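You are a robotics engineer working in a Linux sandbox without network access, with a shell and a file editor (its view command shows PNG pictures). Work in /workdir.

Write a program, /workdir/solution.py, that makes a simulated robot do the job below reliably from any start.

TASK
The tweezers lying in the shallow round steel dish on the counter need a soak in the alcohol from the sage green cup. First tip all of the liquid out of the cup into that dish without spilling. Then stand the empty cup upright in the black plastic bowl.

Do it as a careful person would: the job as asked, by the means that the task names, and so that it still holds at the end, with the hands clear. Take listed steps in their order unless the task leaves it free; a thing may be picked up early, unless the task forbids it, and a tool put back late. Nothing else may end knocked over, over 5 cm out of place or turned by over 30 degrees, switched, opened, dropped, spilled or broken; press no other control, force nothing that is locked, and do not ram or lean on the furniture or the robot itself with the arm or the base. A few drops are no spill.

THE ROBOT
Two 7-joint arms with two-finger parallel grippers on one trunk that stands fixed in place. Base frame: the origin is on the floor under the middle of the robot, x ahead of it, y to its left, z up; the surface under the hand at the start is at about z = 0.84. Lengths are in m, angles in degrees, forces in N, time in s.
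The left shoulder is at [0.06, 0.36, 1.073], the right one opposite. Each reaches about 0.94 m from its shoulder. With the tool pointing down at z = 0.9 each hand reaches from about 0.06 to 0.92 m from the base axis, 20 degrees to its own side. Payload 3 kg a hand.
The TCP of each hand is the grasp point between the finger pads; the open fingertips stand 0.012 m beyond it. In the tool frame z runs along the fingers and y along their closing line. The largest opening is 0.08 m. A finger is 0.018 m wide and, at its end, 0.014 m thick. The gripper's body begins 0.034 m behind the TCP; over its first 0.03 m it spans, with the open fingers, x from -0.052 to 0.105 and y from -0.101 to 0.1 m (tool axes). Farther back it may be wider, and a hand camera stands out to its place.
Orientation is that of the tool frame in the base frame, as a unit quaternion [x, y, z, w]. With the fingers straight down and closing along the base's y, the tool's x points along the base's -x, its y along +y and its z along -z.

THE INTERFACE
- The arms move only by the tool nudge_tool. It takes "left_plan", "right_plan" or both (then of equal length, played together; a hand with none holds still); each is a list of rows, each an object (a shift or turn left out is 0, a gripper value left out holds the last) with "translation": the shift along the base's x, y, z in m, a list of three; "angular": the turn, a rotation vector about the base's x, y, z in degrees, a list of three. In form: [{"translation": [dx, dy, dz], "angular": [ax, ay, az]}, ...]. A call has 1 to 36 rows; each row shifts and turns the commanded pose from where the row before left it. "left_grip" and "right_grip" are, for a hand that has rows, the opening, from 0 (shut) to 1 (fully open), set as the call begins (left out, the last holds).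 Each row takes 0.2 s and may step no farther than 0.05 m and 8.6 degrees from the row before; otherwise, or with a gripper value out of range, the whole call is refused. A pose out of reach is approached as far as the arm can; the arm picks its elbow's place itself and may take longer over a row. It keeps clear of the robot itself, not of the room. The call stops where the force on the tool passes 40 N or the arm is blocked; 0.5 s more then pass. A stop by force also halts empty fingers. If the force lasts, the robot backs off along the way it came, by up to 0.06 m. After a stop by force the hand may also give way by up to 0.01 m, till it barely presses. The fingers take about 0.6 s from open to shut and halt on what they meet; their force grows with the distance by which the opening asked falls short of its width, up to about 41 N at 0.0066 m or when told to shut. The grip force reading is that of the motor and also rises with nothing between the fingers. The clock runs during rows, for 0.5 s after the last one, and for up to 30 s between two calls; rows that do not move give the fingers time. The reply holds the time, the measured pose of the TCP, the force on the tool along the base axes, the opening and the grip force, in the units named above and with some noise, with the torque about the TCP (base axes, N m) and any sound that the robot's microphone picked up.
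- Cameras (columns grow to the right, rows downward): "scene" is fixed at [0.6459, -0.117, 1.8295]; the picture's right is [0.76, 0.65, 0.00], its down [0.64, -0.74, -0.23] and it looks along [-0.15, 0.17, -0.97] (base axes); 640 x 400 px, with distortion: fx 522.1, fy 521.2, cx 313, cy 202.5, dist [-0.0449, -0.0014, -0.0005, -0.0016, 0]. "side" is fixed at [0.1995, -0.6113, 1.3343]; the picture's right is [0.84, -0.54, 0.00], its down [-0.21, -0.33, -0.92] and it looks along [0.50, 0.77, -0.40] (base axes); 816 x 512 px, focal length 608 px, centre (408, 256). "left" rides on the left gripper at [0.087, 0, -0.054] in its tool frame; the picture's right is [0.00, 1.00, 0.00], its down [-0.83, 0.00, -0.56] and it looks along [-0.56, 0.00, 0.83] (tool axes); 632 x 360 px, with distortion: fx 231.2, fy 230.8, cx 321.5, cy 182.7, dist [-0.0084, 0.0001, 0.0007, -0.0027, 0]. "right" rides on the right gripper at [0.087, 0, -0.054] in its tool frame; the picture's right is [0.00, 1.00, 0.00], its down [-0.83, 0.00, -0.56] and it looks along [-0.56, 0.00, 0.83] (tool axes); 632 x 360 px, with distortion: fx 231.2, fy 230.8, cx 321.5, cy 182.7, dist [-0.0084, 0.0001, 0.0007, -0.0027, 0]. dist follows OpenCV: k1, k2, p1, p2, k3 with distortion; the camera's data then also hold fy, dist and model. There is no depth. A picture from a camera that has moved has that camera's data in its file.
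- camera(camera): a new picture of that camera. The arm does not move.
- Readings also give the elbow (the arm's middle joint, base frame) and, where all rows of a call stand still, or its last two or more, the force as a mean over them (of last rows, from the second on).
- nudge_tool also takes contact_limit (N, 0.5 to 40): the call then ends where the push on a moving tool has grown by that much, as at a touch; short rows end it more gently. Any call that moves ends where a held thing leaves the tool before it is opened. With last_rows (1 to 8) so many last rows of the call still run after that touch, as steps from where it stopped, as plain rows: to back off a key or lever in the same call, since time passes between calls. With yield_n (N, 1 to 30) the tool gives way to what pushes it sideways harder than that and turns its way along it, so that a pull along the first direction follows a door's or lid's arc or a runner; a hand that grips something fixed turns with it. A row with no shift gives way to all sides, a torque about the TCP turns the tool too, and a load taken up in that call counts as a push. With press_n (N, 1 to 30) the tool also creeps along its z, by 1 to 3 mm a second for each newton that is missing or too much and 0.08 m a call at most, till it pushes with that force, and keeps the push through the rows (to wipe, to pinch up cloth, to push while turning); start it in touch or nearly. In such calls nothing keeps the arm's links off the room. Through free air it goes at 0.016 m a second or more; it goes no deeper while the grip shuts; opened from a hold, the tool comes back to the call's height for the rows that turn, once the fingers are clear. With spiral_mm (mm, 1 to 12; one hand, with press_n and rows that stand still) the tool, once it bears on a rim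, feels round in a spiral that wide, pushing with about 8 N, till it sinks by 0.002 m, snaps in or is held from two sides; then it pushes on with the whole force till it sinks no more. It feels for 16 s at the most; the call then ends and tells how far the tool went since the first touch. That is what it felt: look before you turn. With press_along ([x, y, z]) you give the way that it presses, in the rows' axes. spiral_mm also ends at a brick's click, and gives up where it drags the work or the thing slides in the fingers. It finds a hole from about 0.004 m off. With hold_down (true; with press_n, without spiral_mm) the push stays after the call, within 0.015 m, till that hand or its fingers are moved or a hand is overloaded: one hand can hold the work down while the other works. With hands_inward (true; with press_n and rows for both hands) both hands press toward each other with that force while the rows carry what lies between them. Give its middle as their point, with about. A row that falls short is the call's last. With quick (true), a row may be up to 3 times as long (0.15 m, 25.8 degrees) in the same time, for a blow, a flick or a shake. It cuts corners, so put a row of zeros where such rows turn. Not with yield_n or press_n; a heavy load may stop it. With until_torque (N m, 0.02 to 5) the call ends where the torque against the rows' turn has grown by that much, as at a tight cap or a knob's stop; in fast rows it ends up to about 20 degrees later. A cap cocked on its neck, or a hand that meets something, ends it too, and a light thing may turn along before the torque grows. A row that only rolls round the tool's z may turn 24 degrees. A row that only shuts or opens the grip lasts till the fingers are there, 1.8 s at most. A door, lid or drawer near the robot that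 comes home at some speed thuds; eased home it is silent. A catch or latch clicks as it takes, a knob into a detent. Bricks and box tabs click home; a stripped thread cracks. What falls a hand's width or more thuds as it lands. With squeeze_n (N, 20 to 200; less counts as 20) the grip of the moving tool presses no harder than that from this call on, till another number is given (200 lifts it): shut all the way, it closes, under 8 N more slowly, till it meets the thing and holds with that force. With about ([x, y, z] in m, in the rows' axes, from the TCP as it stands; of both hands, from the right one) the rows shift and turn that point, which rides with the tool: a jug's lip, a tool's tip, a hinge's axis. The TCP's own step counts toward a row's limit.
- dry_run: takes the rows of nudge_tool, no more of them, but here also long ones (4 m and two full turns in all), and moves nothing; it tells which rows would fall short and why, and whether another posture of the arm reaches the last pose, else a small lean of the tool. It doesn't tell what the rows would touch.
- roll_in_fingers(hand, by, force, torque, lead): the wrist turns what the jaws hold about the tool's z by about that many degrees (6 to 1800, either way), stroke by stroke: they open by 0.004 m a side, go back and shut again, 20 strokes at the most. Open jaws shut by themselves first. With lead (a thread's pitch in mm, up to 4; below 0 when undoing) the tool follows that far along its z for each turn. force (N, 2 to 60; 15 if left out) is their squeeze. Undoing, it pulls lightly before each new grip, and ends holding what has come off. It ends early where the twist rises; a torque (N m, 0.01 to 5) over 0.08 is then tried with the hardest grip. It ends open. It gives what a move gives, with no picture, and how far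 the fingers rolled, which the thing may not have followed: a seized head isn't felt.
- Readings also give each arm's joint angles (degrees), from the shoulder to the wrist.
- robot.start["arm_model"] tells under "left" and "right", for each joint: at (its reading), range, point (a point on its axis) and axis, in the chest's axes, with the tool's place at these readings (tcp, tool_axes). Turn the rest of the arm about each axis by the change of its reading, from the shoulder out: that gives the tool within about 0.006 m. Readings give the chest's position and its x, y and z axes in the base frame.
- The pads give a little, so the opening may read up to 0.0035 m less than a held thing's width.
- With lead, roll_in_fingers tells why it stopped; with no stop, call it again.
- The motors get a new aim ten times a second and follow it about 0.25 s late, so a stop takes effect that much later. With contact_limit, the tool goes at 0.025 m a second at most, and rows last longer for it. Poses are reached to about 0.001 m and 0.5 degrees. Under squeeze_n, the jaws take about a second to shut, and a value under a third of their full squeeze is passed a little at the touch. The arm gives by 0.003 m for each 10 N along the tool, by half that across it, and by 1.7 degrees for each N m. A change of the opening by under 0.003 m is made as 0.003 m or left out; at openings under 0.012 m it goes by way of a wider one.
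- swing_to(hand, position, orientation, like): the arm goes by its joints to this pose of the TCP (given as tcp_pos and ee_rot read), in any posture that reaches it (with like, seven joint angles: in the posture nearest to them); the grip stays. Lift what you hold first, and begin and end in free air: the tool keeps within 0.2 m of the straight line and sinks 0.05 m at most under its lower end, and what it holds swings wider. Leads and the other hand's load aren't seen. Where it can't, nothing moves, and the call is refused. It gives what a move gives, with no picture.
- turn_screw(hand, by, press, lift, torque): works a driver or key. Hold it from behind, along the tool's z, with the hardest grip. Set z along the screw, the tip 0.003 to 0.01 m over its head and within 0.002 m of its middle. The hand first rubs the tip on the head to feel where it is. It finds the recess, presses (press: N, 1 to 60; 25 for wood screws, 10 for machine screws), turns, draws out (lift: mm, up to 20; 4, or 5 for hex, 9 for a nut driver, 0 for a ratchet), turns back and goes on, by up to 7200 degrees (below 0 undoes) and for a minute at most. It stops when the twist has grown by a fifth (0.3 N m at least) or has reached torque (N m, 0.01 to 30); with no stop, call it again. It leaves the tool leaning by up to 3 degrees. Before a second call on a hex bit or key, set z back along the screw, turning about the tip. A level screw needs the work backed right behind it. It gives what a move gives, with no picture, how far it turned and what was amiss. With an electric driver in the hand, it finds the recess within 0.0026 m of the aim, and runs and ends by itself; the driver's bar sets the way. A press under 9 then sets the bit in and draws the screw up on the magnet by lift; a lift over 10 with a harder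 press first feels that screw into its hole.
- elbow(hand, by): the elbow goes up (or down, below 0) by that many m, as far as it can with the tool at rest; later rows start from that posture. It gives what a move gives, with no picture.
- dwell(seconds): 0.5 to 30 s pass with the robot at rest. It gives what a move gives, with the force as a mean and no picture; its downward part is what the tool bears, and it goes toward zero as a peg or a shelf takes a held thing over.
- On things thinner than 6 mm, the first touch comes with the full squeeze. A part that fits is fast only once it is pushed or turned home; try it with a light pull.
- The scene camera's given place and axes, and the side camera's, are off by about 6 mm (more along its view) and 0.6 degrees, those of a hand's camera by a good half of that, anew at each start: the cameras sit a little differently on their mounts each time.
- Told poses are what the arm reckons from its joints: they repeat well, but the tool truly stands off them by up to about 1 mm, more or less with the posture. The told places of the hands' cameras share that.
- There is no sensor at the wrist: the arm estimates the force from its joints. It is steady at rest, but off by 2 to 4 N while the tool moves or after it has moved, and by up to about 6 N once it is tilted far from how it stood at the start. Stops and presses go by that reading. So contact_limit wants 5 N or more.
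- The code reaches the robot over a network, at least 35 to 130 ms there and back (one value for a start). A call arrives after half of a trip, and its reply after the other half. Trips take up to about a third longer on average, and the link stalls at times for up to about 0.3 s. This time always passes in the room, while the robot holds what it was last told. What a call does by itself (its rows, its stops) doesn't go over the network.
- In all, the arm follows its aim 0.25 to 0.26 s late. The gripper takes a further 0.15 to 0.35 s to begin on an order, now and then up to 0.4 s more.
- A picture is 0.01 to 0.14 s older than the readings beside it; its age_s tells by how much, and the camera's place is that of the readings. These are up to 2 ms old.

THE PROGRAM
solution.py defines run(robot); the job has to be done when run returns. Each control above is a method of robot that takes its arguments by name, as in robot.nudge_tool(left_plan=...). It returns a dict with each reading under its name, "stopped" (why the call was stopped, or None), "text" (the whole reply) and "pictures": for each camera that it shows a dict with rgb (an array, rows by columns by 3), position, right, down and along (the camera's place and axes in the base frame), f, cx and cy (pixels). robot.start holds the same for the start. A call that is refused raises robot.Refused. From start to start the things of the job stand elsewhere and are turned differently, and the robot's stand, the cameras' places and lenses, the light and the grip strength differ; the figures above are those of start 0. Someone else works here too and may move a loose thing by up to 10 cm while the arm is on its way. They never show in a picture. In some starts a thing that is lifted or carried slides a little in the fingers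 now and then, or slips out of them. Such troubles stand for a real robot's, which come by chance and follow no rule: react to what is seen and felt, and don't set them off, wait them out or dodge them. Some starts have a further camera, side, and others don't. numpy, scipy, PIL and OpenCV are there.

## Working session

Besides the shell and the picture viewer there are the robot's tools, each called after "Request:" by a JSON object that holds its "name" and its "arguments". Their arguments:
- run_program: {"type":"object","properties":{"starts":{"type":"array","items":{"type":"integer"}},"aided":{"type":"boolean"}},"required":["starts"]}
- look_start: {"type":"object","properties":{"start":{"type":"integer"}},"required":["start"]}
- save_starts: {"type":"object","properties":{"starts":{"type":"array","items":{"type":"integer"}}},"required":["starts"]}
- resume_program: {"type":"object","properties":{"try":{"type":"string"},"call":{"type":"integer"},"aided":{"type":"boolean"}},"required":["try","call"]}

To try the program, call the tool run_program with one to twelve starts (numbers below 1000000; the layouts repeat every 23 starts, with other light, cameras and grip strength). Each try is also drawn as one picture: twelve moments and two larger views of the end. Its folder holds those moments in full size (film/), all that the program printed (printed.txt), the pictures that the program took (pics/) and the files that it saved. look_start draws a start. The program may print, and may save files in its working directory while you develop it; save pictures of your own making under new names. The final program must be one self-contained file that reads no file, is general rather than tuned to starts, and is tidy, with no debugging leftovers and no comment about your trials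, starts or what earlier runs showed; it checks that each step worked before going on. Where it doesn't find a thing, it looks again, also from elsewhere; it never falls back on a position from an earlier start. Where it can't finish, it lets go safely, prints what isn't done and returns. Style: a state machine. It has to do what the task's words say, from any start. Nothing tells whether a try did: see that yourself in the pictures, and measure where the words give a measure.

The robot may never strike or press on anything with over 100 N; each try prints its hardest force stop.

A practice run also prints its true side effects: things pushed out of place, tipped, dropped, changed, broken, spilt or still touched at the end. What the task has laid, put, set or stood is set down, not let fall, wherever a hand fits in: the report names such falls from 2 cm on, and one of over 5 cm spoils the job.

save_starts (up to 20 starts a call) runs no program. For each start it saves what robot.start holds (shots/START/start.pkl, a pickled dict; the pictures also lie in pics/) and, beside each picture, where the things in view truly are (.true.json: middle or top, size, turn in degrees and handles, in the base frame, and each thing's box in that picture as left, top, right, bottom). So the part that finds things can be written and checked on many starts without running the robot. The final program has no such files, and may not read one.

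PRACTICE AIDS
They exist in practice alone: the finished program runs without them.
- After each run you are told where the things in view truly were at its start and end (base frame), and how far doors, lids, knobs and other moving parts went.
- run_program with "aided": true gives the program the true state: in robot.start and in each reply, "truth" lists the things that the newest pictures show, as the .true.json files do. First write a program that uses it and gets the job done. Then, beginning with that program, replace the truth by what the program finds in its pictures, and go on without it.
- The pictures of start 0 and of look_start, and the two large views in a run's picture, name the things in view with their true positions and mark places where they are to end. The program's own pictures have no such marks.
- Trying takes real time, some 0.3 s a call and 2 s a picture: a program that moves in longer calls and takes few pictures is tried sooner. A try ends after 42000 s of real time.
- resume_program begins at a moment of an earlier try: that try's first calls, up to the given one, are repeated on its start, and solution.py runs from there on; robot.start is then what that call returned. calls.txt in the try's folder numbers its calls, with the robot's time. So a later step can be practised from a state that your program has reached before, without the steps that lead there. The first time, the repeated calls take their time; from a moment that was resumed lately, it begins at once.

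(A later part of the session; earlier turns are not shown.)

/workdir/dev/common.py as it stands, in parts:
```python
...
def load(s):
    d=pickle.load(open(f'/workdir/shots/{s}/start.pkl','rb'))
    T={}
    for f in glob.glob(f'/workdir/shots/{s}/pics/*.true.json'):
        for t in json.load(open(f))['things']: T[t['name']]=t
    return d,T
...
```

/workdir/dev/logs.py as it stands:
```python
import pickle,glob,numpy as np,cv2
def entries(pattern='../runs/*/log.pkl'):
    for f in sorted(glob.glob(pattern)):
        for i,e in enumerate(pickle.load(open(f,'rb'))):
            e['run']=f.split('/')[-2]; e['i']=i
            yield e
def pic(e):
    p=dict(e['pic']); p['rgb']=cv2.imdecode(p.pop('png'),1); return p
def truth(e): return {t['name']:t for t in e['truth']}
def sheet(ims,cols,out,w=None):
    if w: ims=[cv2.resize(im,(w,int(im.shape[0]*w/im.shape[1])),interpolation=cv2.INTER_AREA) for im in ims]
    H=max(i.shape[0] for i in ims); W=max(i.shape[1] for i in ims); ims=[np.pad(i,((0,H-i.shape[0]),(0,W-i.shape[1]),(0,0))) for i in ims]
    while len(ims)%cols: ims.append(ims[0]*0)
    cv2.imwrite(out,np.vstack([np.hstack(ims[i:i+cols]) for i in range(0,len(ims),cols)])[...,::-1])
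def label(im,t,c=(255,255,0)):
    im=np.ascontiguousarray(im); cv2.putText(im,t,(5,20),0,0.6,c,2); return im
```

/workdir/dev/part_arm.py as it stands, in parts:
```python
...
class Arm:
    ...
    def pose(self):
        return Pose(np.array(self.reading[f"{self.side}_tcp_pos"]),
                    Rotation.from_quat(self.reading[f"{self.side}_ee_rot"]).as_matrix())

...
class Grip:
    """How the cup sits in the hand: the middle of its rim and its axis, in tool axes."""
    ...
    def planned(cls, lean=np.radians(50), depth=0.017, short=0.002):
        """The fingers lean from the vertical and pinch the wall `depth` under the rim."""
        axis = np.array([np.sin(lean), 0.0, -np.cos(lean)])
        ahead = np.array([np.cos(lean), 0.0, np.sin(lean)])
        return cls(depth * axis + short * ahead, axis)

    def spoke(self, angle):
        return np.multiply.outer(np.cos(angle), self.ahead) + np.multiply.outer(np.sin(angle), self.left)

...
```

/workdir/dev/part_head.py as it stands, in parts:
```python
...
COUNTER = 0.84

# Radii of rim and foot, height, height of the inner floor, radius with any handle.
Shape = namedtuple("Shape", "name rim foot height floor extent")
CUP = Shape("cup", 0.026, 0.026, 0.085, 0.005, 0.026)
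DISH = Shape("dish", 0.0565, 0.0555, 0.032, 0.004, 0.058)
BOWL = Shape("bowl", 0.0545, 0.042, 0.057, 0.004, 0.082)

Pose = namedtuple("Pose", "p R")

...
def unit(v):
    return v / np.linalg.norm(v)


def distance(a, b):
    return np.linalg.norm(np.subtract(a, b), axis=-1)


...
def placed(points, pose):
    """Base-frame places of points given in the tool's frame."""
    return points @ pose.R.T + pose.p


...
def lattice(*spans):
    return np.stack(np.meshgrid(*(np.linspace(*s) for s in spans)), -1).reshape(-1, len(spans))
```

View /workdir/dev/a.png

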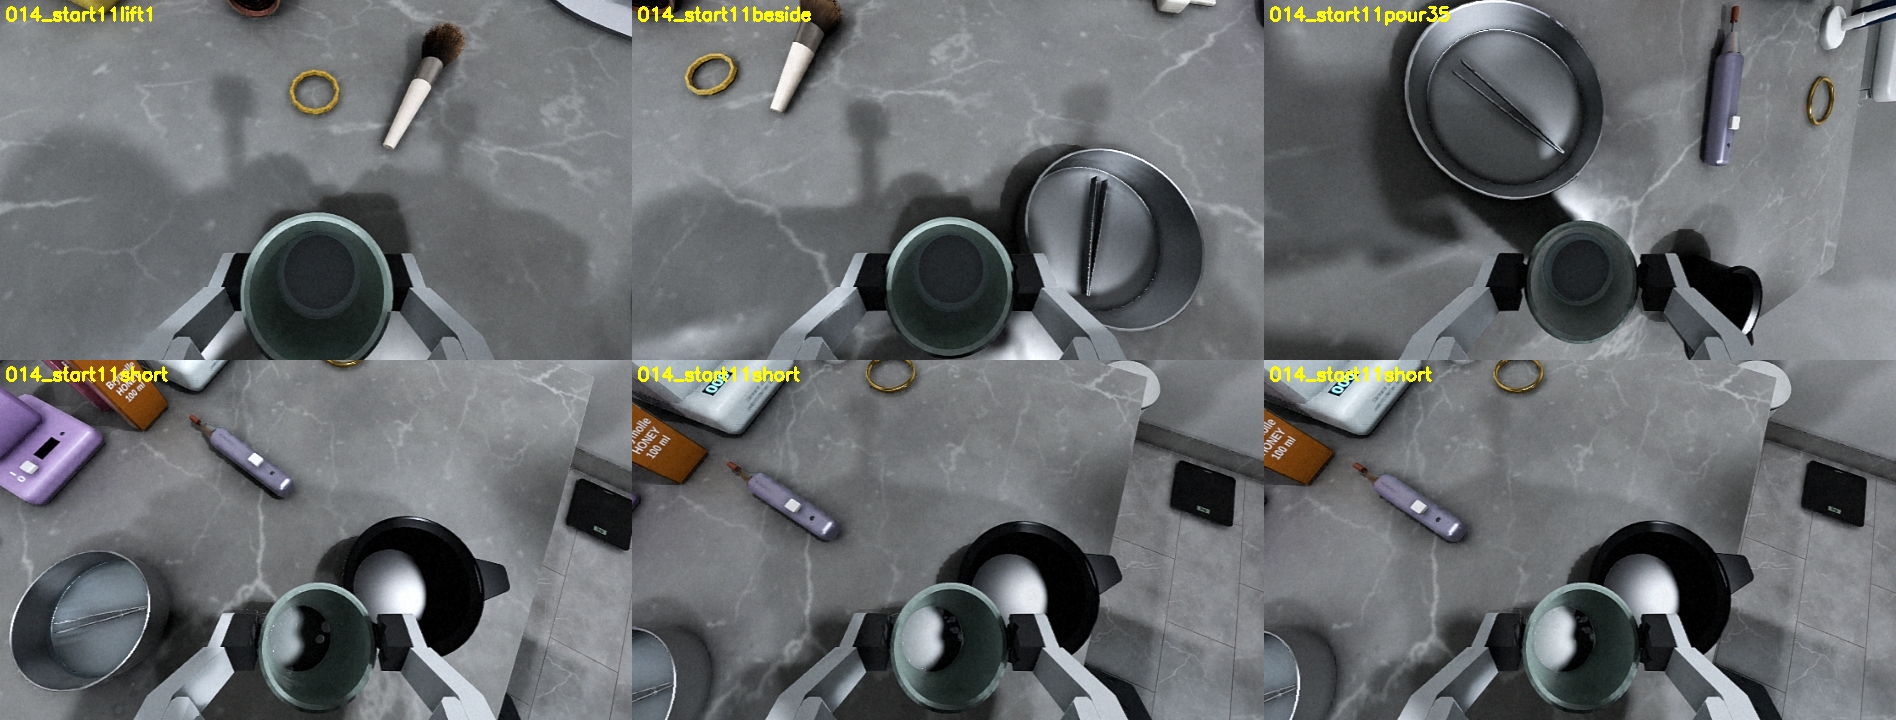

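```bash
cd /workdir/dev; cat > part_eye.py <<'EOF'


# ---------------------------------------------------------------- seeing

WORK_MIDDLE, WORK_REACH = np.array([0.77, 0.0]), np.array([0.28, 0.52])
LEVEL = np.eye(3)[:2]

Sighting = namedtuple("Sighting", "place score seen")


class View:
    """A picture with its camera's data, its edges, and its colours against the counter's."""

    def __init__(self, picture, hidden=()):
        self.camera = picture
        self.position = np.array(picture["position"])
        self.axes = np.array([picture[key] for key in ("right", "down", "along")])
        tone = np.log(cv2.GaussianBlur(picture["rgb"].astype(np.float32), (0, 0), 0.7) + 8)
        self.free = np.zeros(tone.shape[:2], np.uint8)
        self.free[2:-4, 2:-2] = 1
        for body in hidden:
            outline = cv2.convexHull(self.project(body).astype(np.int32))
            cv2.fillConvexPoly(self.free, outline, 0)
            cv2.polylines(self.free, [outline], True, 0, 12)

        across, down = (cv2.Sobel(tone, -1, *order, scale=1 / 8) for order in ((1, 0), (0, 1)))
        products = (across * across, across * down, down * down)
        edges = cv2.GaussianBlur(np.dstack([product.mean(2) for product in products]), (0, 0), 0.7)
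        self.edges = edges / (edges[..., :1] + edges[..., 2:] + 0.025 ** 2)

        pixels = self.project(sheet(np.r_[WORK_MIDDLE, COUNTER], LEVEL, WORK_REACH - 0.06, 0.008))
        counter = resample(tone, pixels)[resample(self.free, pixels) > 0]
        self.tone = tone - np.median(counter if len(counter) > 50 else tone.reshape(-1, 3), axis=0)

    def project(self, points):
        camera = self.camera
        x, y, depth = np.moveaxis((points - self.position) @ self.axes.T, -1, 0)
        x, y = (np.clip(v / np.maximum(depth, 1e-4), -2.0, 2.0) for v in (x, y))
        k1, k2, p1, p2, k3 = camera.get("dist", [0] * 5)
        r2 = x * x + y * y
        gain = 1 + r2 * (k1 + r2 * (k2 + r2 * k3))
        column = camera["f"] * (x * gain + 2 * p1 * x * y + p2 * (r2 + 2 * x * x)) + camera["cx"]
        row = camera.get("fy", camera["f"]) * (y * gain + 2 * p2 * x * y + p1 * (r2 + 2 * y * y))
        pixels = np.stack([column, row + camera["cy"]], -1)
        return np.where(depth[..., None] > 0, pixels, -1000).astype(np.float32)

    def material(self, shape):
        """How much each pixel looks like what the shape is made of, from 0 to 1."""
        red, green, blue = np.moveaxis(self.tone, -1, 0)
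        if shape is CUP:
            return ramp(np.minimum(green - red, green - blue), 0.0, 0.05)
        grey = ramp(np.ptp(self.tone, axis=2), 0.3, 0.15)
        black = ramp(green, -1.2, -1.8)
        return black if shape is BOWL else grey * (1 - black)

    def rings(self, points, radii, step, material=None):
        """For circles about each of a sheet's points: the share of them that is in sight, the
        share that runs along edges, and the share of the band inside them that is of a material."""
        pixels = self.project(points)
        free = resample(self.free, pixels).astype(np.float32)
        xx, xy, yy = np.moveaxis(resample(self.edges, pixels), -1, 0)
        (ax, ay), (bx, by) = (np.moveaxis(np.gradient(pixels, axis=i), -1, 0) for i in (0, 1))
        aa = ax * ax * xx + 2 * ax * ay * xy + ay * ay * yy
        bb = bx * bx * xx + 2 * bx * by * xy + by * by * yy
        ab = ax * bx * xx + (ax * by + ay * bx) * xy + ay * by * yy
        strength = free * (xx + yy) / (aa + bb + 1e-9)

        span = int(max(radii) / step) + 2
        a, b = np.mgrid[-span:span + 1, -span:span + 1] * step
        away, bearing = np.hypot(a, b), np.arctan2(b, a)
        ring = sum(np.maximum(0, 1 - np.abs(away - radius) / step) for radius in radii)
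        ring /= ring.sum()
        along = (summed((aa - bb) * strength, ring * np.cos(2 * bearing))
                 + summed(2 * ab * strength, ring * np.sin(2 * bearing)))
        if material is None:
            return summed(free, ring), along, 1.0
        band = (away > 0.7 * max(radii)) & (away < 0.97 * max(radii))
        filled = summed(free * resample(material, pixels), band) / (summed(free, band) + 1)
        return summed(free, ring), along, filled


def ramp(value, low, high):
    return np.clip((value - low) / (high - low), 0, 1)


def sheet(middle, axes, reach, step):
    """A flat grid of points about a middle, out to `reach` along each of two axes."""
    a, b = (np.arange(-count, count + 1) * step for count in np.ceil(np.ones(2) * reach / step))
    return middle + a[:, None, None] * axes[0] + b[None, :, None] * axes[1]


def resample(image, pixels):
    return cv2.remap(image, pixels, None, cv2.INTER_LINEAR)


def summed(image, kernel):
    return cv2.filter2D(image, -1, kernel.astype(np.float32), borderType=cv2.BORDER_CONSTANT)
EOF
cat > ev.py <<'EOF'
import sys,time
exec(open('part_head.py').read()+open('part_arm.py').read()+open('part_eye.py').read())
import logs,common
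NAMES={CUP:'sage tool cup',DISH:'steel instrument dish',BOWL:'black tint bowl'}
def tplace(T,shape):
    t=T.get(NAMES[shape])
    if not t: return None
    c=np.array(t['centre'][:2])
    if shape is BOWL: y=np.radians(t['yaw']); c=c-0.0115*np.array([np.cos(y),np.sin(y)])
    return c
FINGER=np.array([(x,y,z) for x in(-0.011,0.011) for y,z in((0,0.013),(0.015,0.013),(0,-0.012),(0.012,-0.036),(0.034,-0.036),(0.03,-0.015))])
def fingers(pose,gap): return [placed((FINGER+[0,gap/2,0])*[1,s,1],pose) for s in(1,-1)]
def start_views(s):
    d,T=common.load(s); V={}
    for c,p in d['pictures'].items():
        h=fingers(Pose(np.array(d[c+'_tcp_pos']),Rotation.from_quat(d[c+'_ee_rot']).as_matrix()),0.08) if c in('left','right') else ()
        V[c]=View(p,h)
    return V,T
EOF
cat > e1.py <<'EOF'
from ev import *
np.set_printoptions(linewidth=200,suppress=True,precision=2)
rows={}
t0=time.time()
for s in range(32):
    V,T=start_views(s)
    for shape in(CUP,DISH,BOWL):
        pts=sheet(np.r_[WORK_MIDDLE,COUNTER+shape.height],LEVEL,WORK_REACH+shape.rim,0.002); tp=tplace(T,shape); d=distance(pts[...,:2],tp)
        inside=(np.abs(pts[...,:2]-WORK_MIDDLE)<WORK_REACH).all(-1)
        for c,v in V.items():
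            seen,al,fill=v.rings(pts,[shape.rim-0.0007],0.002,v.material(shape))
            sc=al*fill
            i=np.unravel_index(np.argmax(np.where(d<0.025,sc,-1)),d.shape); j=np.unravel_index(np.argmax(np.where((d>0.04)&inside,sc,-1)),d.shape)
            rows.setdefault((shape.name,c if c in('scene','side') else 'hand'),[]).append((s,d[i]*1000,seen[i],al[i],fill[i],sc[i],sc[j],*pts[j][:2]))
print(time.time()-t0)
for k,r in rows.items():
    r=np.array(r); ok=r[:,2]>0.9; r=r[ok]
    print(k,len(r),'err',np.percentile(r[:,1],[50,90]),'al',np.percentile(r[:,3],[0,10,50]),'fill',np.percentile(r[:,4],[0,10,50]),'sc',np.percentile(r[:,5],[0,10,50]),'false',np.percentile(r[:,6],[50,90,100]),'wins',(r[:,5]>r[:,6]).mean().round(2))
EOF
python e1.py
```

```text
27.906344890594482
('cup', 'scene') 32 err [ 7.94 12.34] al [0.8  0.86 0.91] fill [0.38 0.41 0.51] sc [0.33 0.37 0.46] false [0.07 0.19 0.25] wins 1.0
('cup', 'hand') 54 err [ 5.24 10.14] al [0.7  0.78 0.87] fill [0.32 0.45 0.52] sc [0.23 0.37 0.45] false [0.17 0.24 0.43] wins 1.0
('cup', 'side') 32 err [10.39 24.32] al [0.5  0.67 0.82] fill [0.35 0.4  0.6 ] sc [0.2  0.27 0.5 ] false [0.28 0.42 0.47] wins 0.84
('dish', 'scene') 32 err [ 7.73 15.73] al [0.68 0.78 0.87] fill [0.98 0.99 0.99] sc [0.68 0.78 0.86] false [0.47 0.67 0.92] wins 0.97
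('dish', 'hand') 40 err [ 6.16 10.  ] al [0.68 0.74 0.83] fill [0.93 0.96 0.99] sc [0.66 0.73 0.81] false [0.5  0.62 0.74] wins 1.0
('dish', 'side') 32 err [ 8.25 17.75] al [0.62 0.73 0.82] fill [0.7  0.76 0.86] sc [0.5  0.58 0.73] false [0.46 0.56 0.59] wins 1.0
('bowl', 'scene') 32 err [ 9.07 15.45] al [0.55 0.71 0.84] fill [0.49 0.64 0.87] sc [0.32 0.48 0.68] false [0.16 0.27 0.4 ] wins 1.0
('bowl', 'hand') 54 err [5.12 9.93] al [0.59 0.66 0.78] fill [0.73 0.81 0.91] sc [0.54 0.58 0.71] false [0.19 0.27 0.31] wins 1.0
('bowl', 'side') 32 err [ 9.83 16.9 ] al [0.28 0.55 0.78] fill [0.7  0.75 0.87] sc [0.22 0.43 0.66] false [0.22 0.28 0.62] wins 0.97
```

```bash
cd /workdir/dev; cat > e2.py <<'EOF'
from ev import *
import pickle
np.set_printoptions(linewidth=200,suppress=True,precision=2)
HELD=('shut','lift1','beside','over','pour25','pour35','pour45','pour70','pour110','back','short','overbowl','inbowl','touch','open','down')
rows={}
G=Grip.planned()
for e in logs.entries('../runs/0[01][84]_*/log.pkl'):
    if e['cam']!=e['side'] or e['run'] in('014_start11','014_start15') or e['tag'] in('pour45','pour70','pour110','touch','down','shut'): continue
    p,R,gap=e['hands'][e['side']]; pose=Pose(p,R); T=logs.truth(e)
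    h=fingers(pose,gap)+([placed(G.points,pose)] if e['tag'] in HELD else [])
    v=View(logs.pic(e),h)
    for shape in(CUP,DISH,BOWL):
        tp=tplace(T,shape)
        if tp is None or(shape is CUP and e['tag'] in HELD): continue
        foot=0.004 if shape is CUP and e['tag']=='end' else 0
        pts=sheet(np.r_[tp,COUNTER+shape.height+foot],LEVEL,shape.rim+0.045,0.001); d=distance(pts[...,:2],tp)
        radii={CUP:[0.026,0.023],DISH:[0.0558],BOWL:[0.0545]}[shape]
        seen,al,fill=v.rings(pts,radii,0.001,v.material(shape))
        sc=al/np.maximum(seen,0.3)
        i=np.unravel_index(np.argmax(np.where(d<0.02,sc,-1)),d.shape); j=np.unravel_index(np.argmax(np.where((d>0.02)&(d<0.04),sc,-1)),d.shape)
        if seen[d.shape[0]//2,d.shape[0]//2]>0.3: rows.setdefault((shape.name,e['tag']),[]).append((int(e['run'].split('start')[1]),d[i]*1000,seen[i],sc[i],fill[i],sc[j],*((pts[i][:2]-tp)*1000)))
pickle.dump(rows,open('e2.pkl','wb'))
for k,r in sorted(rows.items()):
    r=np.array(r)
    print(k,len(r),'err',np.percentile(r[:,1],[50,100]),'seen',np.percentile(r[:,2],[0,50]),'sc',np.percentile(r[:,3],[0,10,50]),'fill',np.percentile(r[:,4],[0,50]),'false',np.percentile(r[:,5],[50,100]))
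EOF
time python e2.py
```

```text
('bowl', 'back') 3 err [4.   9.43] seen [0.4  0.49] sc [0.73 0.74 0.78] fill [0.67 0.9 ] false [0.32 0.45]
('bowl', 'end') 18 err [3. 7.] seen [1. 1.] sc [0.73 0.85 0.91] fill [0.92 1.  ] false [0.4  0.46]
('bowl', 'high') 7 err [ 2.24 15.03] seen [0.38 0.64] sc [0.76 0.81 0.86] fill [0.72 0.85] false [0.38 0.66]
('bowl', 'hover') 1 err [3. 3.] seen [0.62 0.62] sc [0.87 0.87 0.87] fill [0.83 0.83] false [0.25 0.25]
('bowl', 'inbowl') 18 err [3.16 6.71] seen [0.37 0.39] sc [0.71 0.84 0.93] fill [0.68 0.8 ] false [0.31 0.41]
('bowl', 'lift1') 1 err [3. 3.] seen [0.37 0.37] sc [0.87 0.87 0.87] fill [0.85 0.85] false [0.27 0.27]
('bowl', 'mid') 3 err [ 4.   13.93] seen [0.42 0.72] sc [0.79 0.81 0.89] fill [0.76 0.85] false [0.53 0.54]
('bowl', 'open') 18 err [3.16 5.83] seen [0.37 0.4 ] sc [0.74 0.81 0.89] fill [0.64 0.79] false [0.29 0.43]
('bowl', 'over') 3 err [ 6.08 10.3 ] seen [0.36 0.48] sc [0.69 0.71 0.77] fill [0.67 0.91] false [0.34 0.45]
('bowl', 'overbowl') 18 err [2.7 5. ] seen [0.3  0.37] sc [0.71 0.85 0.97] fill [-0.  1.] false [0.43 0.57]
('bowl', 'pour25') 4 err [3.38 7.62] seen [0.4 0.6] sc [0.75 0.78 0.87] fill [0.5  0.63] false [0.37 0.76]
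('bowl', 'short') 10 err [ 2.53 10.44] seen [0.37 0.51] sc [0.75 0.81 0.91] fill [0.7  0.82] false [0.37 0.55]
('cup', 'end') 18 err [3.16 6.  ] seen [1. 1.] sc [0.94 0.96 0.98] fill [0.66 0.78] false [0.19 0.3 ]
('cup', 'high') 18 err [3.   7.28] seen [1. 1.] sc [0.86 0.89 0.93] fill [0.46 0.58] false [0.11 0.33]
('cup', 'hover') 18 err [2.53 6.08] seen [1. 1.] sc [0.61 0.69 0.82] fill [0.66 0.78] false [0.18 0.34]
('cup', 'mid') 18 err [2.91 6.08] seen [1. 1.] sc [0.62 0.67 0.81] fill [0.68 0.79] false [0.14 0.33]
('dish', 'back') 18 err [3.38 7.21] seen [0.49 0.55] sc [0.71 0.83 0.9 ] fill [0.89 0.97] false [0.46 0.92]
('dish', 'beside') 17 err [ 4.12 19.03] seen [0.46 0.87] sc [0.59 0.71 0.89] fill [0.89 1.  ] false [0.43 0.75]
('dish', 'end') 14 err [ 4.61 12.73] seen [0.55 1.  ] sc [0.83 0.84 0.89] fill [0.98 1.  ] false [0.61 0.72]
('dish', 'high') 15 err [4.47 7.  ] seen [0.49 1.  ] sc [0.8  0.81 0.87] fill [1. 1.] false [0.68 0.91]
('dish', 'hover') 13 err [ 4.  10.2] seen [0.3 1. ] sc [0.55 0.68 0.92] fill [0.88 1.  ] false [0.54 0.67]
('dish', 'inbowl') 11 err [ 5.39 12.37] seen [0.3  0.66] sc [0.8  0.86 0.94] fill [0.93 0.98] false [0.45 0.77]
('dish', 'lift1') 12 err [3.38 9.43] seen [0.37 0.82] sc [0.77 0.82 0.9 ] fill [0.94 0.99] false [0.45 0.77]
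('dish', 'mid') 15 err [5.   7.62] seen [0.32 1.  ] sc [0.75 0.83 0.9 ] fill [0.94 1.  ] false [0.64 0.84]
('dish', 'open') 9 err [ 6.4  12.37] seen [0.34 0.57] sc [0.82 0.84 0.94] fill [0.94 0.99] false [0.52 0.64]
('dish', 'over') 18 err [3.16 8.06] seen [0.49 0.54] sc [0.73 0.83 0.91] fill [0.88 0.97] false [0.57 0.92]
('dish', 'overbowl') 13 err [ 5.  10.3] seen [0.41 1.  ] sc [0.75 0.89 0.92] fill [0.98 1.  ] false [0.57 0.69]
('dish', 'pour25') 8 err [2.91 5.39] seen [0.68 0.7 ] sc [0.82 0.86 0.93] fill [0.78 0.89] false [0.4 0.5]
('dish', 'pour35') 10 err [ 5.55 10.05] seen [0.75 0.89] sc [0.62 0.65 0.87] fill [0.9  0.93] false [0.42 0.48]
('dish', 'short') 14 err [ 4.56 10.63] seen [0.63 1.  ] sc [0.68 0.75 0.89] fill [0.98 1.  ] false [0.48 0.65]
real	0m19.891s
user	0m19.837s
sys	0m0.224s
```

```bash
cd /workdir/dev; python - <<'EOF'
from logs import *
ims=[]
for r,tag in(('008_start1','high'),('014_start9','high'),('014_start20','start'),('008_start6','hover')):
    e=next(e for e in entries(f'../runs/{r}/log.pkl') if e['tag']==tag and e['cam']==(e['side'] or 'right'))
    p=pic(e); print({k:v for k,v in p.items() if k in('f','fy','cx','cy','dist')})
    ims.append(label(cv2.resize(p['rgb'][225:360,130:510],None,fx=2.5,fy=2.5,interpolation=cv2.INTER_CUBIC),r+e['cam']))
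sheet(ims,2,'a.png')
EOF
```

```text
{'f': 231.2, 'cx': 321.5, 'cy': 182.7, 'fy': 230.8, 'dist': array([-0.0084,  0.0001,  0.0007, -0.0027,  0.    ])}
{'f': 231.2, 'cx': 321.5, 'cy': 182.7, 'fy': 230.8, 'dist': array([-0.0084,  0.0001,  0.0007, -0.0027,  0.    ])}
{'f': 231.2, 'cx': 321.5, 'cy': 182.7, 'fy': 230.8, 'dist': array([-0.0084,  0.0001,  0.0007, -0.0027,  0.    ])}
{'f': 231.2, 'cx': 321.5, 'cy': 182.7, 'fy': 230.8, 'dist': array([-0.0084,  0.0001,  0.0007, -0.0027,  0.    ])}
```

View /workdir/dev/a.png

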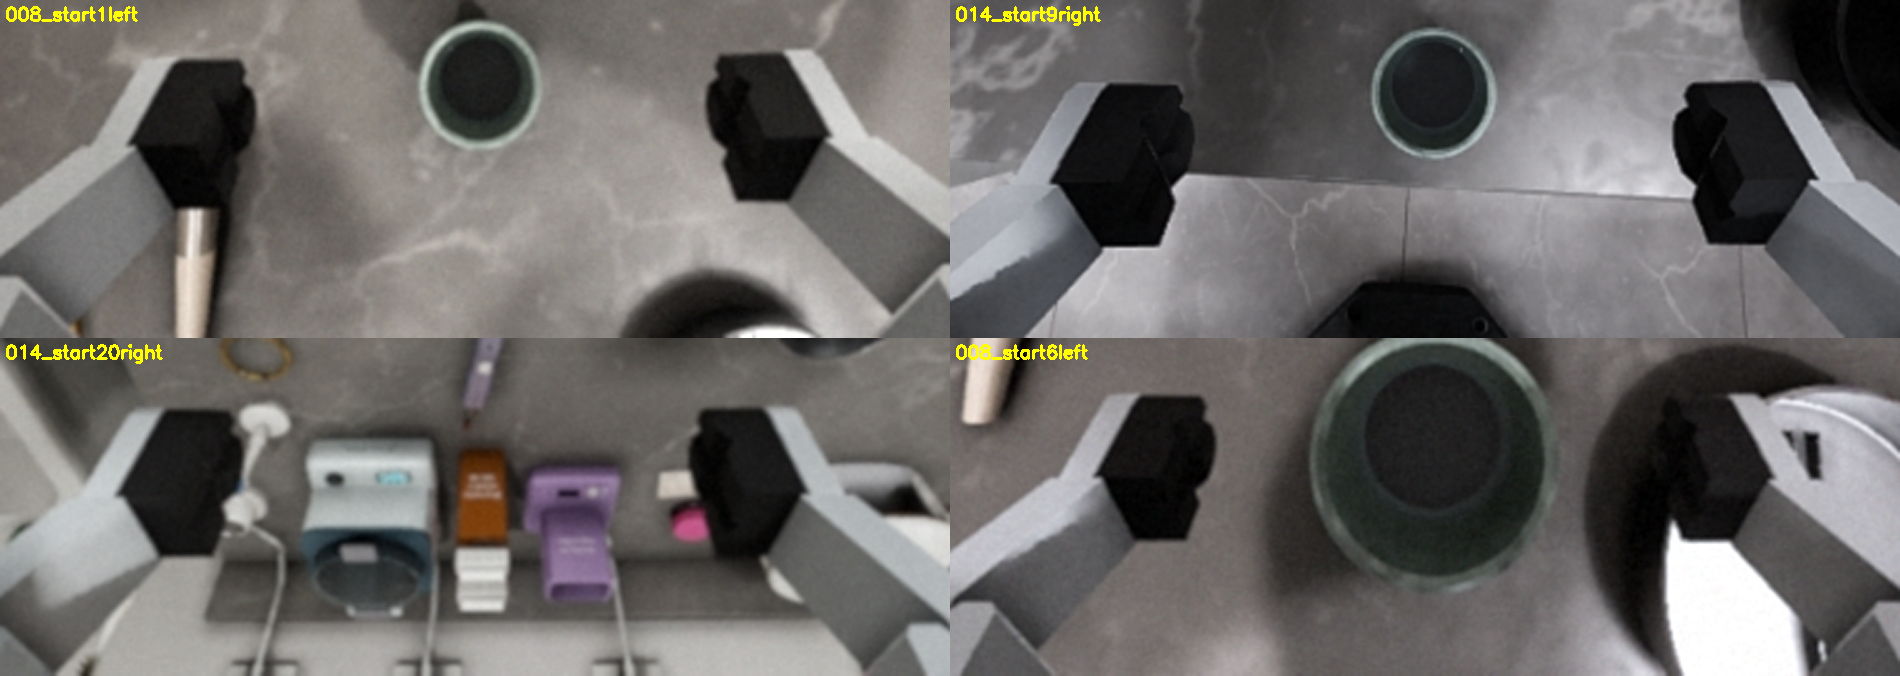

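```bash
cd /workdir/dev; cat > cal.py <<'EOF'
from ev import *
np.set_printoptions(linewidth=200,suppress=True,precision=2)
e=next(e for e in logs.entries('../runs/014_start9/log.pkl') if e['tag']=='high' and e['cam']=='right')
p=logs.pic(e); P,R,gap=e['hands']['right']
L=np.array([(1178,85),(1106,85),(1056,182),(1104,246),(1160,246)],float); Rr=np.array([(1690,84),(1762,82),(1815,180),(1765,244),(1710,243)],float)
def back(px):
    px=np.c_[130+(px[:,0]-950+.5)/2.5-.5,225+(px[:,1]+.5)/2.5-.5]
    n=cv2.undistortPoints(px[:,None],np.array([[p['f'],0,p['cx']],[0,p['fy'],p['cy']],[0,0,1]]),p['dist'])[:,0]
    d=(np.c_[n,np.ones(5)]@np.array([p['right'],p['down'],p['along']]))@R; o=(np.array(p['position'])-P)@R
    return o,d
def contrast(view,pose,PAD,shifts):
    edge=np.vstack([np.linspace(a,b,7)[1:-1] for a,b in zip(PAD,PAD[1:])]); c=PAD.mean(0); out=0
    for side in(1,-1):
        for sign in(1,-1):
            pts=(c+(edge-c)*(1+0.07*sign))*[1,side,1]
            out=out+sign*resample(view.tone[...,1],view.project(placed(pts-shifts[:,None],pose)))
            if sign==-1: tot=(0 if side==1 else tot)+np.clip(out,-0.6,0.6).mean(1); out=0
    return tot/2
def fit(view,pose,PAD):
    best=np.zeros(3)
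    for reach,n in((0.01,21),(0.001,9)):
        sh=best+lattice(*[(-reach,reach,n)]*3); sc=contrast(view,pose,PAD,sh); best=sh[sc.argmax()]
    return best,sc.max()
shots=[]
for s in range(32):
    d,T=common.load(s)
    for c in('left','right'): shots.append((View(d['pictures'][c]),Pose(np.array(d[c+'_tcp_pos']),Rotation.from_quat(d[c+'_ee_rot']).as_matrix())))
cam=np.zeros(3); X=np.array([1,1,1,-1,-1])*0.009
for it in range(3):
    Q=[]
    for px in(L,Rr):
        o,d=back(px); o=o+cam; Q.append(o+d*((X-o[0])/d[:,0])[:,None])
    PAD=(Q[0]*[1,-1,1]+Q[1])/2
    F=[fit(v,pose,PAD) for v,pose in shots]; S=np.array([f[0] for f in F])
    own=fit(View(p),Pose(P,R),PAD)[0]
    print((PAD*1000).round(1).tolist(),'mean',S.mean(0)*1000,'std',S.std(0)*1000,'max',np.abs(S).max(0)*1000,'score',np.percentile([f[1] for f in F],[0,10,50]),'own',own*1000)
    cam=own-S.mean(0)
G=Grip.planned(); out=[]
for e in logs.entries('../runs/0[01][84]_*/log.pkl'):
    if e['cam']!=e['side'] or e['tag'] not in('high','hover'): continue
    P_,R_,gap=e['hands'][e['side']]; pose=Pose(P_,R_); q=logs.pic(e); sh,sc=fit(View(q),pose,PAD)
    if e['tag']=='high': first=sh; continue
    tp=tplace(logs.truth(e),CUP); row=[]
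    for use in(0,1):
        v=View(dict(q,position=np.array(q['position'])+use*R_@sh)); b=[]
        for dz in np.arange(-8,9)*0.001:
            pts=sheet(np.r_[tp,COUNTER+CUP.height+dz],LEVEL,0.04,0.0005); seen,al,_=v.rings(pts,[0.026,0.023],0.0005)
            i=np.unravel_index(al.argmax(),al.shape); b.append((al[i],*(((pts[i]-np.r_[tp,COUNTER+CUP.height])@R_)@np.array([G.ahead,G.left,G.axis]).T*1000)))
        row+=list(max(b))
    out.append(row+list((sh-first)*1000))
out=np.array(out); print(out.mean(0),'\n',out.std(0))
EOF
time python cal.py
```

```text
[[9.0, 41.0, 5.6], [9.0, 52.6, 5.8], [9.0, 52.2, -10.4], [-9.0, 51.2, -10.5], [-9.0, 42.6, -10.4]] mean [ 4.38  0.69 -7.99] std [3.15 2.78 2.75] max [11. 10. 11.] score [0.24 0.33 0.6 ] own [-0.5  -1.5  -0.25]
[[9.0, 38.4, 9.6], [9.0, 49.3, 9.7], [9.0, 48.9, -5.4], [-9.0, 48.6, -5.0], [-9.0, 40.4, -4.9]] mean [ 0.26  0.48 -0.55] std [2.98 2.07 3.51] max [7.5  6.   7.75] score [0.52 0.58 0.6 ] own [-5.25 -1.5   7.75]
[[9.0, 38.1, 9.7], [9.0, 48.9, 9.8], [9.0, 48.5, -5.2], [-9.0, 48.3, -4.7], [-9.0, 40.2, -4.6]] mean [-0.41  0.48  0.08] std [2.96 2.05 3.46] max [7.5 6.  8.5] score [0.52 0.58 0.6 ] own [-6.   -1.5   8.25]
[ 0.87  0.01  0.21 -1.09  0.87 -0.16  0.33 -1.9   0.12 -0.1  -0.06] 
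 [0.05 2.5  1.65 3.9  0.05 0.57 0.37 0.61 0.39 0.3  0.39]
real	0m20.212s
user	0m18.388s
sys	0m2.403s
```

```bash
cd /workdir/dev; python - <<'EOF'
s=open('part_head.py').read()
a=s.index('# Radii of rim'); b=s.index('Pose = namedtuple')
s=s[:a]+'''# Outer radius, radii of the rim's visible edges, height, height of the inner floor, radius with
# any handle, and the shares of its material inside the rim at which a fit begins and ends to count.
Shape = namedtuple("Shape", "name rim edges height floor extent filling")
CUP = Shape("cup", 0.026, (0.0257, 0.0227), 0.085, 0.005, 0.026, (0.1, 0.35))
DISH = Shape("dish", 0.0565, (0.0558,), 0.032, 0.004, 0.058, (0.4, 0.7))
BOWL = Shape("bowl", 0.0545, (0.0545,), 0.057, 0.004, 0.082, (0.2, 0.5))

'''+s[b:]
open('part_head.py','w').write(s)
EOF
cat > part_find.py <<'EOF'


def likeness(view, shape, points, step):
    """Per point of a sheet: the share of the shape's rim that is found, and that is in sight."""
    seen, along, filled = view.rings(points, shape.edges, step, view.material(shape))
    return along * ramp(filled, *shape.filling), seen


def peak(points, scores, allowed):
    index = np.unravel_index(np.argmax(np.where(allowed, scores, -1)), scores.shape)
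    return points[index], scores[index], index


def search(views, shape, ruled_out=()):
    """The spot of the counter where the views together show the shape best, or None."""
    points = sheet(np.r_[WORK_MIDDLE, COUNTER + shape.height], LEVEL, WORK_REACH + shape.rim, 0.002)
    found, seen = 0.0, 0.0
    for view in views:
        share, visible = likeness(view, shape, points, 0.002)
        slack = cv2.getStructuringElement(cv2.MORPH_ELLIPSE, (9, 9))
        found = found + cv2.GaussianBlur(cv2.dilate(share, slack), (0, 0), 1.5)
        seen = seen + visible
    allowed = (np.abs(points[..., :2] - WORK_MIDDLE) < WORK_REACH).all(-1)
    for spot in ruled_out:
        allowed &= distance(points[..., :2], spot) > 0.03
    place, score, _ = peak(points, found / (seen + 0.4), allowed)
    return Sighting(place[:2], score, 1.0)


def sight(view, shape, spot, foot=0.0, reach=0.02):
    """The shape's exact place near a spot, how well it fits, and how much of it is in sight."""
    points = sheet(np.r_[spot, COUNTER + foot + shape.height], LEVEL, shape.rim + reach + 0.004, 0.001)
    share, seen = likeness(view, shape, points, 0.001)
    near = distance(points[..., :2], spot) < reach
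    place, score, index = peak(points, share / np.maximum(seen, 0.3), near)
    return Sighting(place[:2], score, seen[index])


def circle_near(view, middle, axes, radii, reach):
    """The middle of the best circle in a plane, and the share of it that runs along edges."""
    points = sheet(middle, axes, max(radii) + reach + 0.003, 0.0006)
    _, along, _ = view.rings(points, radii, 0.0006)
    return peak(points, along, distance(points, middle) < reach)[:2]


def held_cup(view, pose, grip):
    """How the cup sits in the hand now, from the size and place of its rim and from its floor;
    None if it is not there."""
    axis, axes = pose.R @ grip.axis, np.array([grip.ahead, grip.left]) @ pose.R.T
    rim = placed(grip.rim, pose)
    for drops, reach in ((np.arange(-0.008, 0.03, 0.002), 0.012), (np.arange(-3, 4) * 0.0005, 0.002)):
        rim, score = max((circle_near(view, rim - drop * axis, axes, CUP.edges, reach) for drop in drops),
                         key=lambda fit: fit[1])
    if score < 0.4:
        return None,score,0
    floor, fscore = circle_near(view, rim - (CUP.height - CUP.floor) * axis, axes, CUP.edges[1:], 0.02)
    if fscore > 0.35:
        axis = unit(rim - floor)
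    return Grip((rim - pose.p) @ pose.R, axis @ pose.R),score,fscore


def floor_shade(view, pose, grip):
    """How light the darker part of the held cup's floor is against its wall. Liquid greys it."""
    spokes = grip.spoke(np.linspace(0, 2 * np.pi, 24, endpoint=False))
    floor = grip.rim - (CUP.height - CUP.floor) * grip.axis + np.linspace(0.003, 0.018, 6)[:, None, None] * spokes
    wall = grip.rim + CUP.edges[1] * spokes - np.linspace(0.005, 0.02, 4)[:, None, None] * grip.axis
    floor, wall = (resample(view.tone[..., 1], view.project(placed(part, pose))) for part in (floor, wall))
    return np.percentile(floor, 20) - np.median(wall)


# The outline of an open finger's black pad as the hand camera sees it, in tool axes.
PAD_OUTLINE = np.array([[0.009, 0.0381, 0.0097], [0.009, 0.0489, 0.0098], [0.009, 0.0485, -0.0052],
                        [-0.009, 0.0483, -0.0047], [-0.009, 0.0402, -0.0046]])


def mount_error(view, pose):
    """By how much a hand camera sits off its told place, in tool axes, from the open pads."""
    outline = np.vstack([np.linspace(a, b, 7)[1:-1] for a, b in zip(PAD_OUTLINE, PAD_OUTLINE[1:])])
    outline = np.vstack([outline, outline * [1, -1, 1]])
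    outward = 0.07 * (outline - PAD_OUTLINE.mean(0) * np.sign(outline * [0, 1, 0] + [1, 0, 1]))
    best = np.zeros(3)
    for reach, count in ((0.012, 25), (0.001, 9)):
        shifts = best + lattice(*[(-reach, reach, count)] * 3)
        outside, inside = (resample(view.tone[..., 1], view.project(placed(points - shifts[:, None], pose)))
                           for points in (outline + outward, outline - outward))
        contrast = np.clip(outside - inside, -0.6, 0.6).mean(1)
        best = shifts[contrast.argmax()]
    return best if contrast.max() > 0.4 else np.zeros(3)
EOF
sed -i "s/open('part_eye.py').read())/open('part_eye.py').read()+open('part_find.py').read())/" ev.py
cat > e3.py <<'EOF'
from ev import *
np.set_printoptions(linewidth=200,suppress=True,precision=2)
HELD=('shut','lift1','beside','over','pour25','pour35','pour45','pour70','pour110','back','short','overbowl','inbowl','touch','open','down')
rows={}; H={}; G0=Grip.planned(); ME={}; SH={}
for e in logs.entries('../runs/0[01][584]_*/log.pkl'):
    if e['cam'] not in('left','right'): continue
    p,R,gap=e['hands'][e['cam']]; pose=Pose(p,R); T=logs.truth(e); q=logs.pic(e); key=(e['run'],e['cam']); n=int(e['run'].split('start')[1])
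    if e['tag']=='start': ME[key]=mount_error(View(q),pose); G=G0; continue
    if e['cam']!=e['side'] or e['tag'] in('pour45','pour70','touch','down','open','held') or e['run']=='005_start1': continue
    q['position']=np.array(q['position'])+R@ME[key]
    h=fingers(pose,gap)
    if e['tag'] in HELD:
        if gap<0.045: G=G0; continue
        t0=time.time(); g,sc,fs=held_cup(View(q),pose,G); dt=time.time()-t0
        tc=(np.array(T[NAMES[CUP]]['centre'])-p)@R
        if g is None: print('NONE',key,e['tag'],sc); continue
        G=g; err=(g.rim-0.0425*g.axis-tc)@np.array([g.ahead,g.left,g.axis]).T*1000
        tilt=np.degrees(np.arccos((R@g.axis)[2]))-T[NAMES[CUP]]['tilt']
        H.setdefault(e['tag'],[]).append((n,sc,fs,*err,tilt,floor_shade(View(q),pose,g),dt))
        if np.abs(err).max()>3 or abs(tilt)>3: print(key,e['tag'],np.array([sc,fs,*err,tilt]))
        h=h+[placed(G.points,pose)]
    v=View(q,h)
    for shape in(CUP,DISH,BOWL):
        tp=tplace(T,shape)
        if tp is None or(shape is CUP and e['tag'] in HELD) or e['tag'] in('pour110','shut'): continue
        s=sight(v,shape,tp,0.004 if shape is CUP and e['tag']=='end' else 0)
        if sight(v,shape,tp,reach=0.001).seen>0.3: rows.setdefault((shape.name,e['tag']),[]).append((n,distance(s.place,tp)*1000,s.seen,s.score))
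for k,r in sorted(rows.items()):
    r=np.array(r); print(k,len(r),'err',np.percentile(r[:,1],[50,90,100]),'seen',np.percentile(r[:,2],[0,50]),'sc',np.percentile(r[:,3],[0,10,50]),'worst',r[r[:,1].argmax()],r[r[:,3].argmin()])
for k,r in H.items():
    r=np.array(r); print(k,len(r),'sc',r[:,1].min().round(2),'fs',np.percentile(r[:,2],[0,10,50]),'err',r[:,3:7].mean(0),r[:,3:7].std(0),'shade',np.percentile(r[:,7],[0,50,100]),r[:,8].mean().round(2))
EOF
time python e3.py
```

```text
('008_start4', 'right') pour25 [ 0.74  0.8  -2.87 -0.13 -1.13  3.18]
('014_start11', 'left') pour110 [ 0.79  0.72 -0.12  0.22 -3.82  0.27]
('014_start13', 'left') pour35 [ 0.76  0.87 -3.37 -1.35 -1.43  2.92]
('014_start14', 'left') pour35 [ 0.84  0.76 -4.11 -1.2  -1.47  3.6 ]
('014_start15', 'left') pour35 [ 0.63  0.81 -2.2   0.05 -2.48  3.65]
('014_start16', 'right') pour35 [ 0.82  0.76 -3.16  1.1  -1.2   3.17]
('014_start17', 'right') pour35 [ 0.71  0.84 -2.27  0.72 -1.55  3.45]
('014_start18', 'left') pour35 [ 0.7   0.85 -1.63 -0.71 -1.41  3.07]
('014_start19', 'left') pour35 [ 0.57  0.79 -1.8  -0.48 -0.28  3.83]
('014_start20', 'left') pour35 [ 0.65  0.87 -2.75 -0.39 -2.01  4.12]
('014_start9', 'right') beside [ 0.65  0.64 -1.05 -1.35 -3.   -0.44]
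('014_start9', 'right') pour35 [ 0.63  0.83 -1.45 -0.09 -2.23  3.93]
('bowl', 'back') 5 err [1.   1.41 1.41] seen [0.36 0.44] sc [0.74 0.74 0.78] worst [6.   1.41 0.4  0.74] [6.   1.41 0.4  0.74]
('bowl', 'end') 23 err [1.   2.85 3.16] seen [0.81 1.  ] sc [0.84 0.89 0.93] worst [3.   3.16 1.   0.94] [11.    1.41  0.81  0.84]
('bowl', 'high') 7 err [2.83 4.72 5.1 ] seen [0.38 0.64] sc [0.76 0.82 0.88] worst [20.    5.1   0.55  0.86] [4.   3.16 0.38 0.76]
('bowl', 'hover') 1 err [2.24 2.24 2.24] seen [0.61 0.61] sc [0.89 0.89 0.89] worst [2.   2.24 0.61 0.89] [2.   2.24 0.61 0.89]
('bowl', 'inbowl') 23 err [1.   2.   2.24] seen [0.38 0.39] sc [0.77 0.87 0.95] worst [12.    2.24  0.41  0.91] [19.    1.41  0.4   0.77]
('bowl', 'lift1') 1 err [3.16 3.16 3.16] seen [0.37 0.37] sc [0.88 0.88 0.88] worst [2.   3.16 0.37 0.88] [2.   3.16 0.37 0.88]
('bowl', 'mid') 3 err [1.   1.99 2.24] seen [0.41 0.69] sc [0.84 0.85 0.9 ] worst [13.    2.24  0.41  0.9 ] [9.   0.   0.69 0.84]
('bowl', 'over') 7 err [2.24 2.9  3.  ] seen [0.37 0.47] sc [0.69 0.71 0.79] worst [11.    3.    0.59  0.79] [6.   2.83 0.37 0.69]
('bowl', 'overbowl') 17 err [1.41 2.47 3.  ] seen [0.31 0.37] sc [0.77 0.85 0.95] worst [3.   3.   0.38 0.9 ] [19.    1.41  0.39  0.77]
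('bowl', 'pour25') 4 err [1.5  3.57 4.24] seen [0.41 0.6 ] sc [0.75 0.78 0.86] worst [2.   4.24 0.41 0.95] [6.   1.   0.66 0.75]
('bowl', 'pour35') 1 err [3.61 3.61 3.61] seen [0.34 0.34] sc [0.89 0.89 0.89] worst [11.    3.61  0.34  0.89] [11.    3.61  0.34  0.89]
('bowl', 'short') 17 err [1.41 2.24 2.24] seen [0.34 0.59] sc [0.81 0.87 0.91] worst [3.   2.24 0.4  0.84] [12.    1.    0.81  0.81]
('cup', 'end') 23 err [1.   2.24 3.16] seen [1. 1.] sc [0.94 0.95 0.97] worst [4.   3.16 1.   0.99] [15.    2.    1.    0.94]
('cup', 'high') 24 err [1.41 2.24 2.24] seen [1. 1.] sc [0.84 0.88 0.94] worst [3.   2.24 1.   0.94] [15.    2.    1.    0.84]
('cup', 'hover') 24 err [1.   1.41 2.24] seen [1. 1.] sc [0.72 0.78 0.85] worst [14.    2.24  1.    0.84] [1.   1.   1.   0.72]
('cup', 'lift2') 3 err [ 8.06 10.12 10.63] seen [0.96 1.  ] sc [0.37 0.39 0.44] worst [12.   10.63  1.    0.37] [12.   10.63  1.    0.37]
('cup', 'lost') 1 err [2. 2. 2.] seen [1. 1.] sc [0.91 0.91 0.91] worst [15.    2.    1.    0.91] [15.    2.    1.    0.91]
('cup', 'mid') 24 err [1.41 1.82 2.24] seen [1. 1.] sc [0.76 0.77 0.81] worst [3.   2.24 1.   0.77] [11.    1.    1.    0.76]
('dish', 'back') 23 err [1.41 2.19 2.83] seen [0.46 0.54] sc [0.86 0.89 0.92] worst [3.   2.83 0.5  0.91] [0.   1.   0.51 0.86]
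('dish', 'beside') 18 err [1.83 2.51 4.  ] seen [0.45 0.87] sc [0.9  0.91 0.94] worst [4.   4.   1.   0.92] [17.   1.   1.   0.9]
('dish', 'end') 18 err [3.38 6.25 9.9 ] seen [0.35 1.  ] sc [0.85 0.86 0.89] worst [4.   9.9  0.76 0.94] [2.   1.   1.   0.85]
('dish', 'high') 20 err [2.24 4.27 5.1 ] seen [0.36 1.  ] sc [0.79 0.82 0.88] worst [4.   5.1  1.   0.87] [5.   2.24 0.96 0.79]
('dish', 'hover') 16 err [2.62 4.3  5.1 ] seen [0.3 1. ] sc [0.7  0.89 0.93] worst [4.   5.1  1.   0.95] [15.    2.    0.67  0.7 ]
('dish', 'inbowl') 13 err [4.   5.53 6.32] seen [0.34 0.69] sc [0.9  0.93 0.95] worst [1.   6.32 0.39 0.94] [12.    2.    0.93  0.9 ]
('dish', 'lift1') 15 err [3.   4.85 5.1 ] seen [0.35 0.84] sc [0.89 0.92 0.95] worst [4.   5.1  1.   0.95] [15.    1.    0.52  0.89]
('dish', 'lift2') 3 err [2.83 2.97 3.  ] seen [0.39 1.  ] sc [0.91 0.91 0.93] worst [21.    3.    0.39  0.95] [0.   2.24 1.   0.91]
('dish', 'lost') 1 err [1. 1. 1.] seen [0.76 0.76] sc [0.92 0.92 0.92] worst [15.    1.    0.76  0.92] [15.    1.    0.76  0.92]
('dish', 'mid') 19 err [3.   4.15 5.  ] seen [0.32 1.  ] sc [0.85 0.87 0.9 ] worst [4.  5.  1.  0.9] [20.    4.24  1.    0.85]
('dish', 'over') 27 err [1.   2.61 3.61] seen [0.42 0.54] sc [0.88 0.9  0.93] worst [3.   3.61 0.51 0.9 ] [1.   1.   0.47 0.88]
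('dish', 'overbowl') 16 err [3.16 5.1  9.43] seen [0.4 1. ] sc [0.9  0.91 0.94] worst [9.   9.43 0.49 0.96] [12.   2.   1.   0.9]
('dish', 'pour25') 11 err [1.41 2.24 4.24] seen [0.67 0.7 ] sc [0.9  0.91 0.95] worst [3.   4.24 0.71 0.94] [1.   1.   0.69 0.9 ]
('dish', 'pour35') 12 err [1.   1.94 2.24] seen [0.81 0.88] sc [0.91 0.92 0.94] worst [22.    2.24  0.85  0.94] [16.    1.    0.82  0.91]
('dish', 'short') 17 err [2.24 5.16 7.81] seen [0.61 1.  ] sc [0.86 0.89 0.93] worst [4.   7.81 1.   0.95] [5.   1.   0.85 0.86]
shut 24 sc 0.64 fs [0.58 0.64 0.77] err [-0.84 -0.01 -1.19  0.95] [0.78 0.75 0.62 0.37] shade [-0.5  -0.25 -0.02] 0.16
lift1 24 sc 0.65 fs [0.55 0.63 0.78] err [-0.75 -0.04 -0.59  0.79] [0.72 0.66 0.73 0.57] shade [-0.47 -0.24 -0.07] 0.16
over 27 sc 0.65 fs [0.59 0.68 0.78] err [-0.74  0.15 -1.04  0.74] [0.86 0.81 0.73 0.58] shade [-0.64 -0.27 -0.16] 0.16
pour25 11 sc 0.62 fs [0.77 0.79 0.86] err [-1.74 -0.73 -0.89  2.59] [0.71 0.89 0.74 0.31] shade [-0.32 -0.2  -0.09] 0.16
pour110 23 sc 0.53 fs [0.72 0.98 0.98] err [ 0.3   0.2  -0.92 -0.1 ] [0.61 0.69 0.89 0.44] shade [-1.64 -1.3  -1.06] 0.16
back 23 sc 0.63 fs [0.79 0.93 0.96] err [-0.22  0.13 -0.75  0.33] [0.84 0.69 0.75 0.39] shade [-1.76 -1.45 -1.32] 0.16
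short 25 sc 0.61 fs [0.45 0.69 0.9 ] err [-0.08  0.04 -0.77  0.12] [0.71 0.68 0.8  0.7 ] shade [-1.6  -1.38  0.02] 0.16
overbowl 23 sc 0.63 fs [0.58 0.77 0.83] err [-0.06 -0.03 -0.62  0.25] [0.82 0.7  0.77 0.4 ] shade [-1.56 -1.37 -0.21] 0.16
inbowl 23 sc 0.65 fs [0.5  0.53 0.69] err [ 0.05 -0.09 -0.49  0.2 ] [0.79 0.9  0.68 0.53] shade [-1.36 -1.1   1.11] 0.16
beside 20 sc 0.65 fs [0.64 0.71 0.82] err [-0.75 -0.15 -0.88  0.69] [0.81 0.68 0.83 0.69] shade [-0.56 -0.21 -0.09] 0.16
pour35 12 sc 0.57 fs [0.76 0.77 0.84] err [-2.24 -0.34 -1.38  3.31] [0.99 0.69 0.63 0.5 ] shade [-0.57 -0.19 -0.03] 0.16
real	1m24.907s
user	1m23.853s
sys	0m1.340s
```

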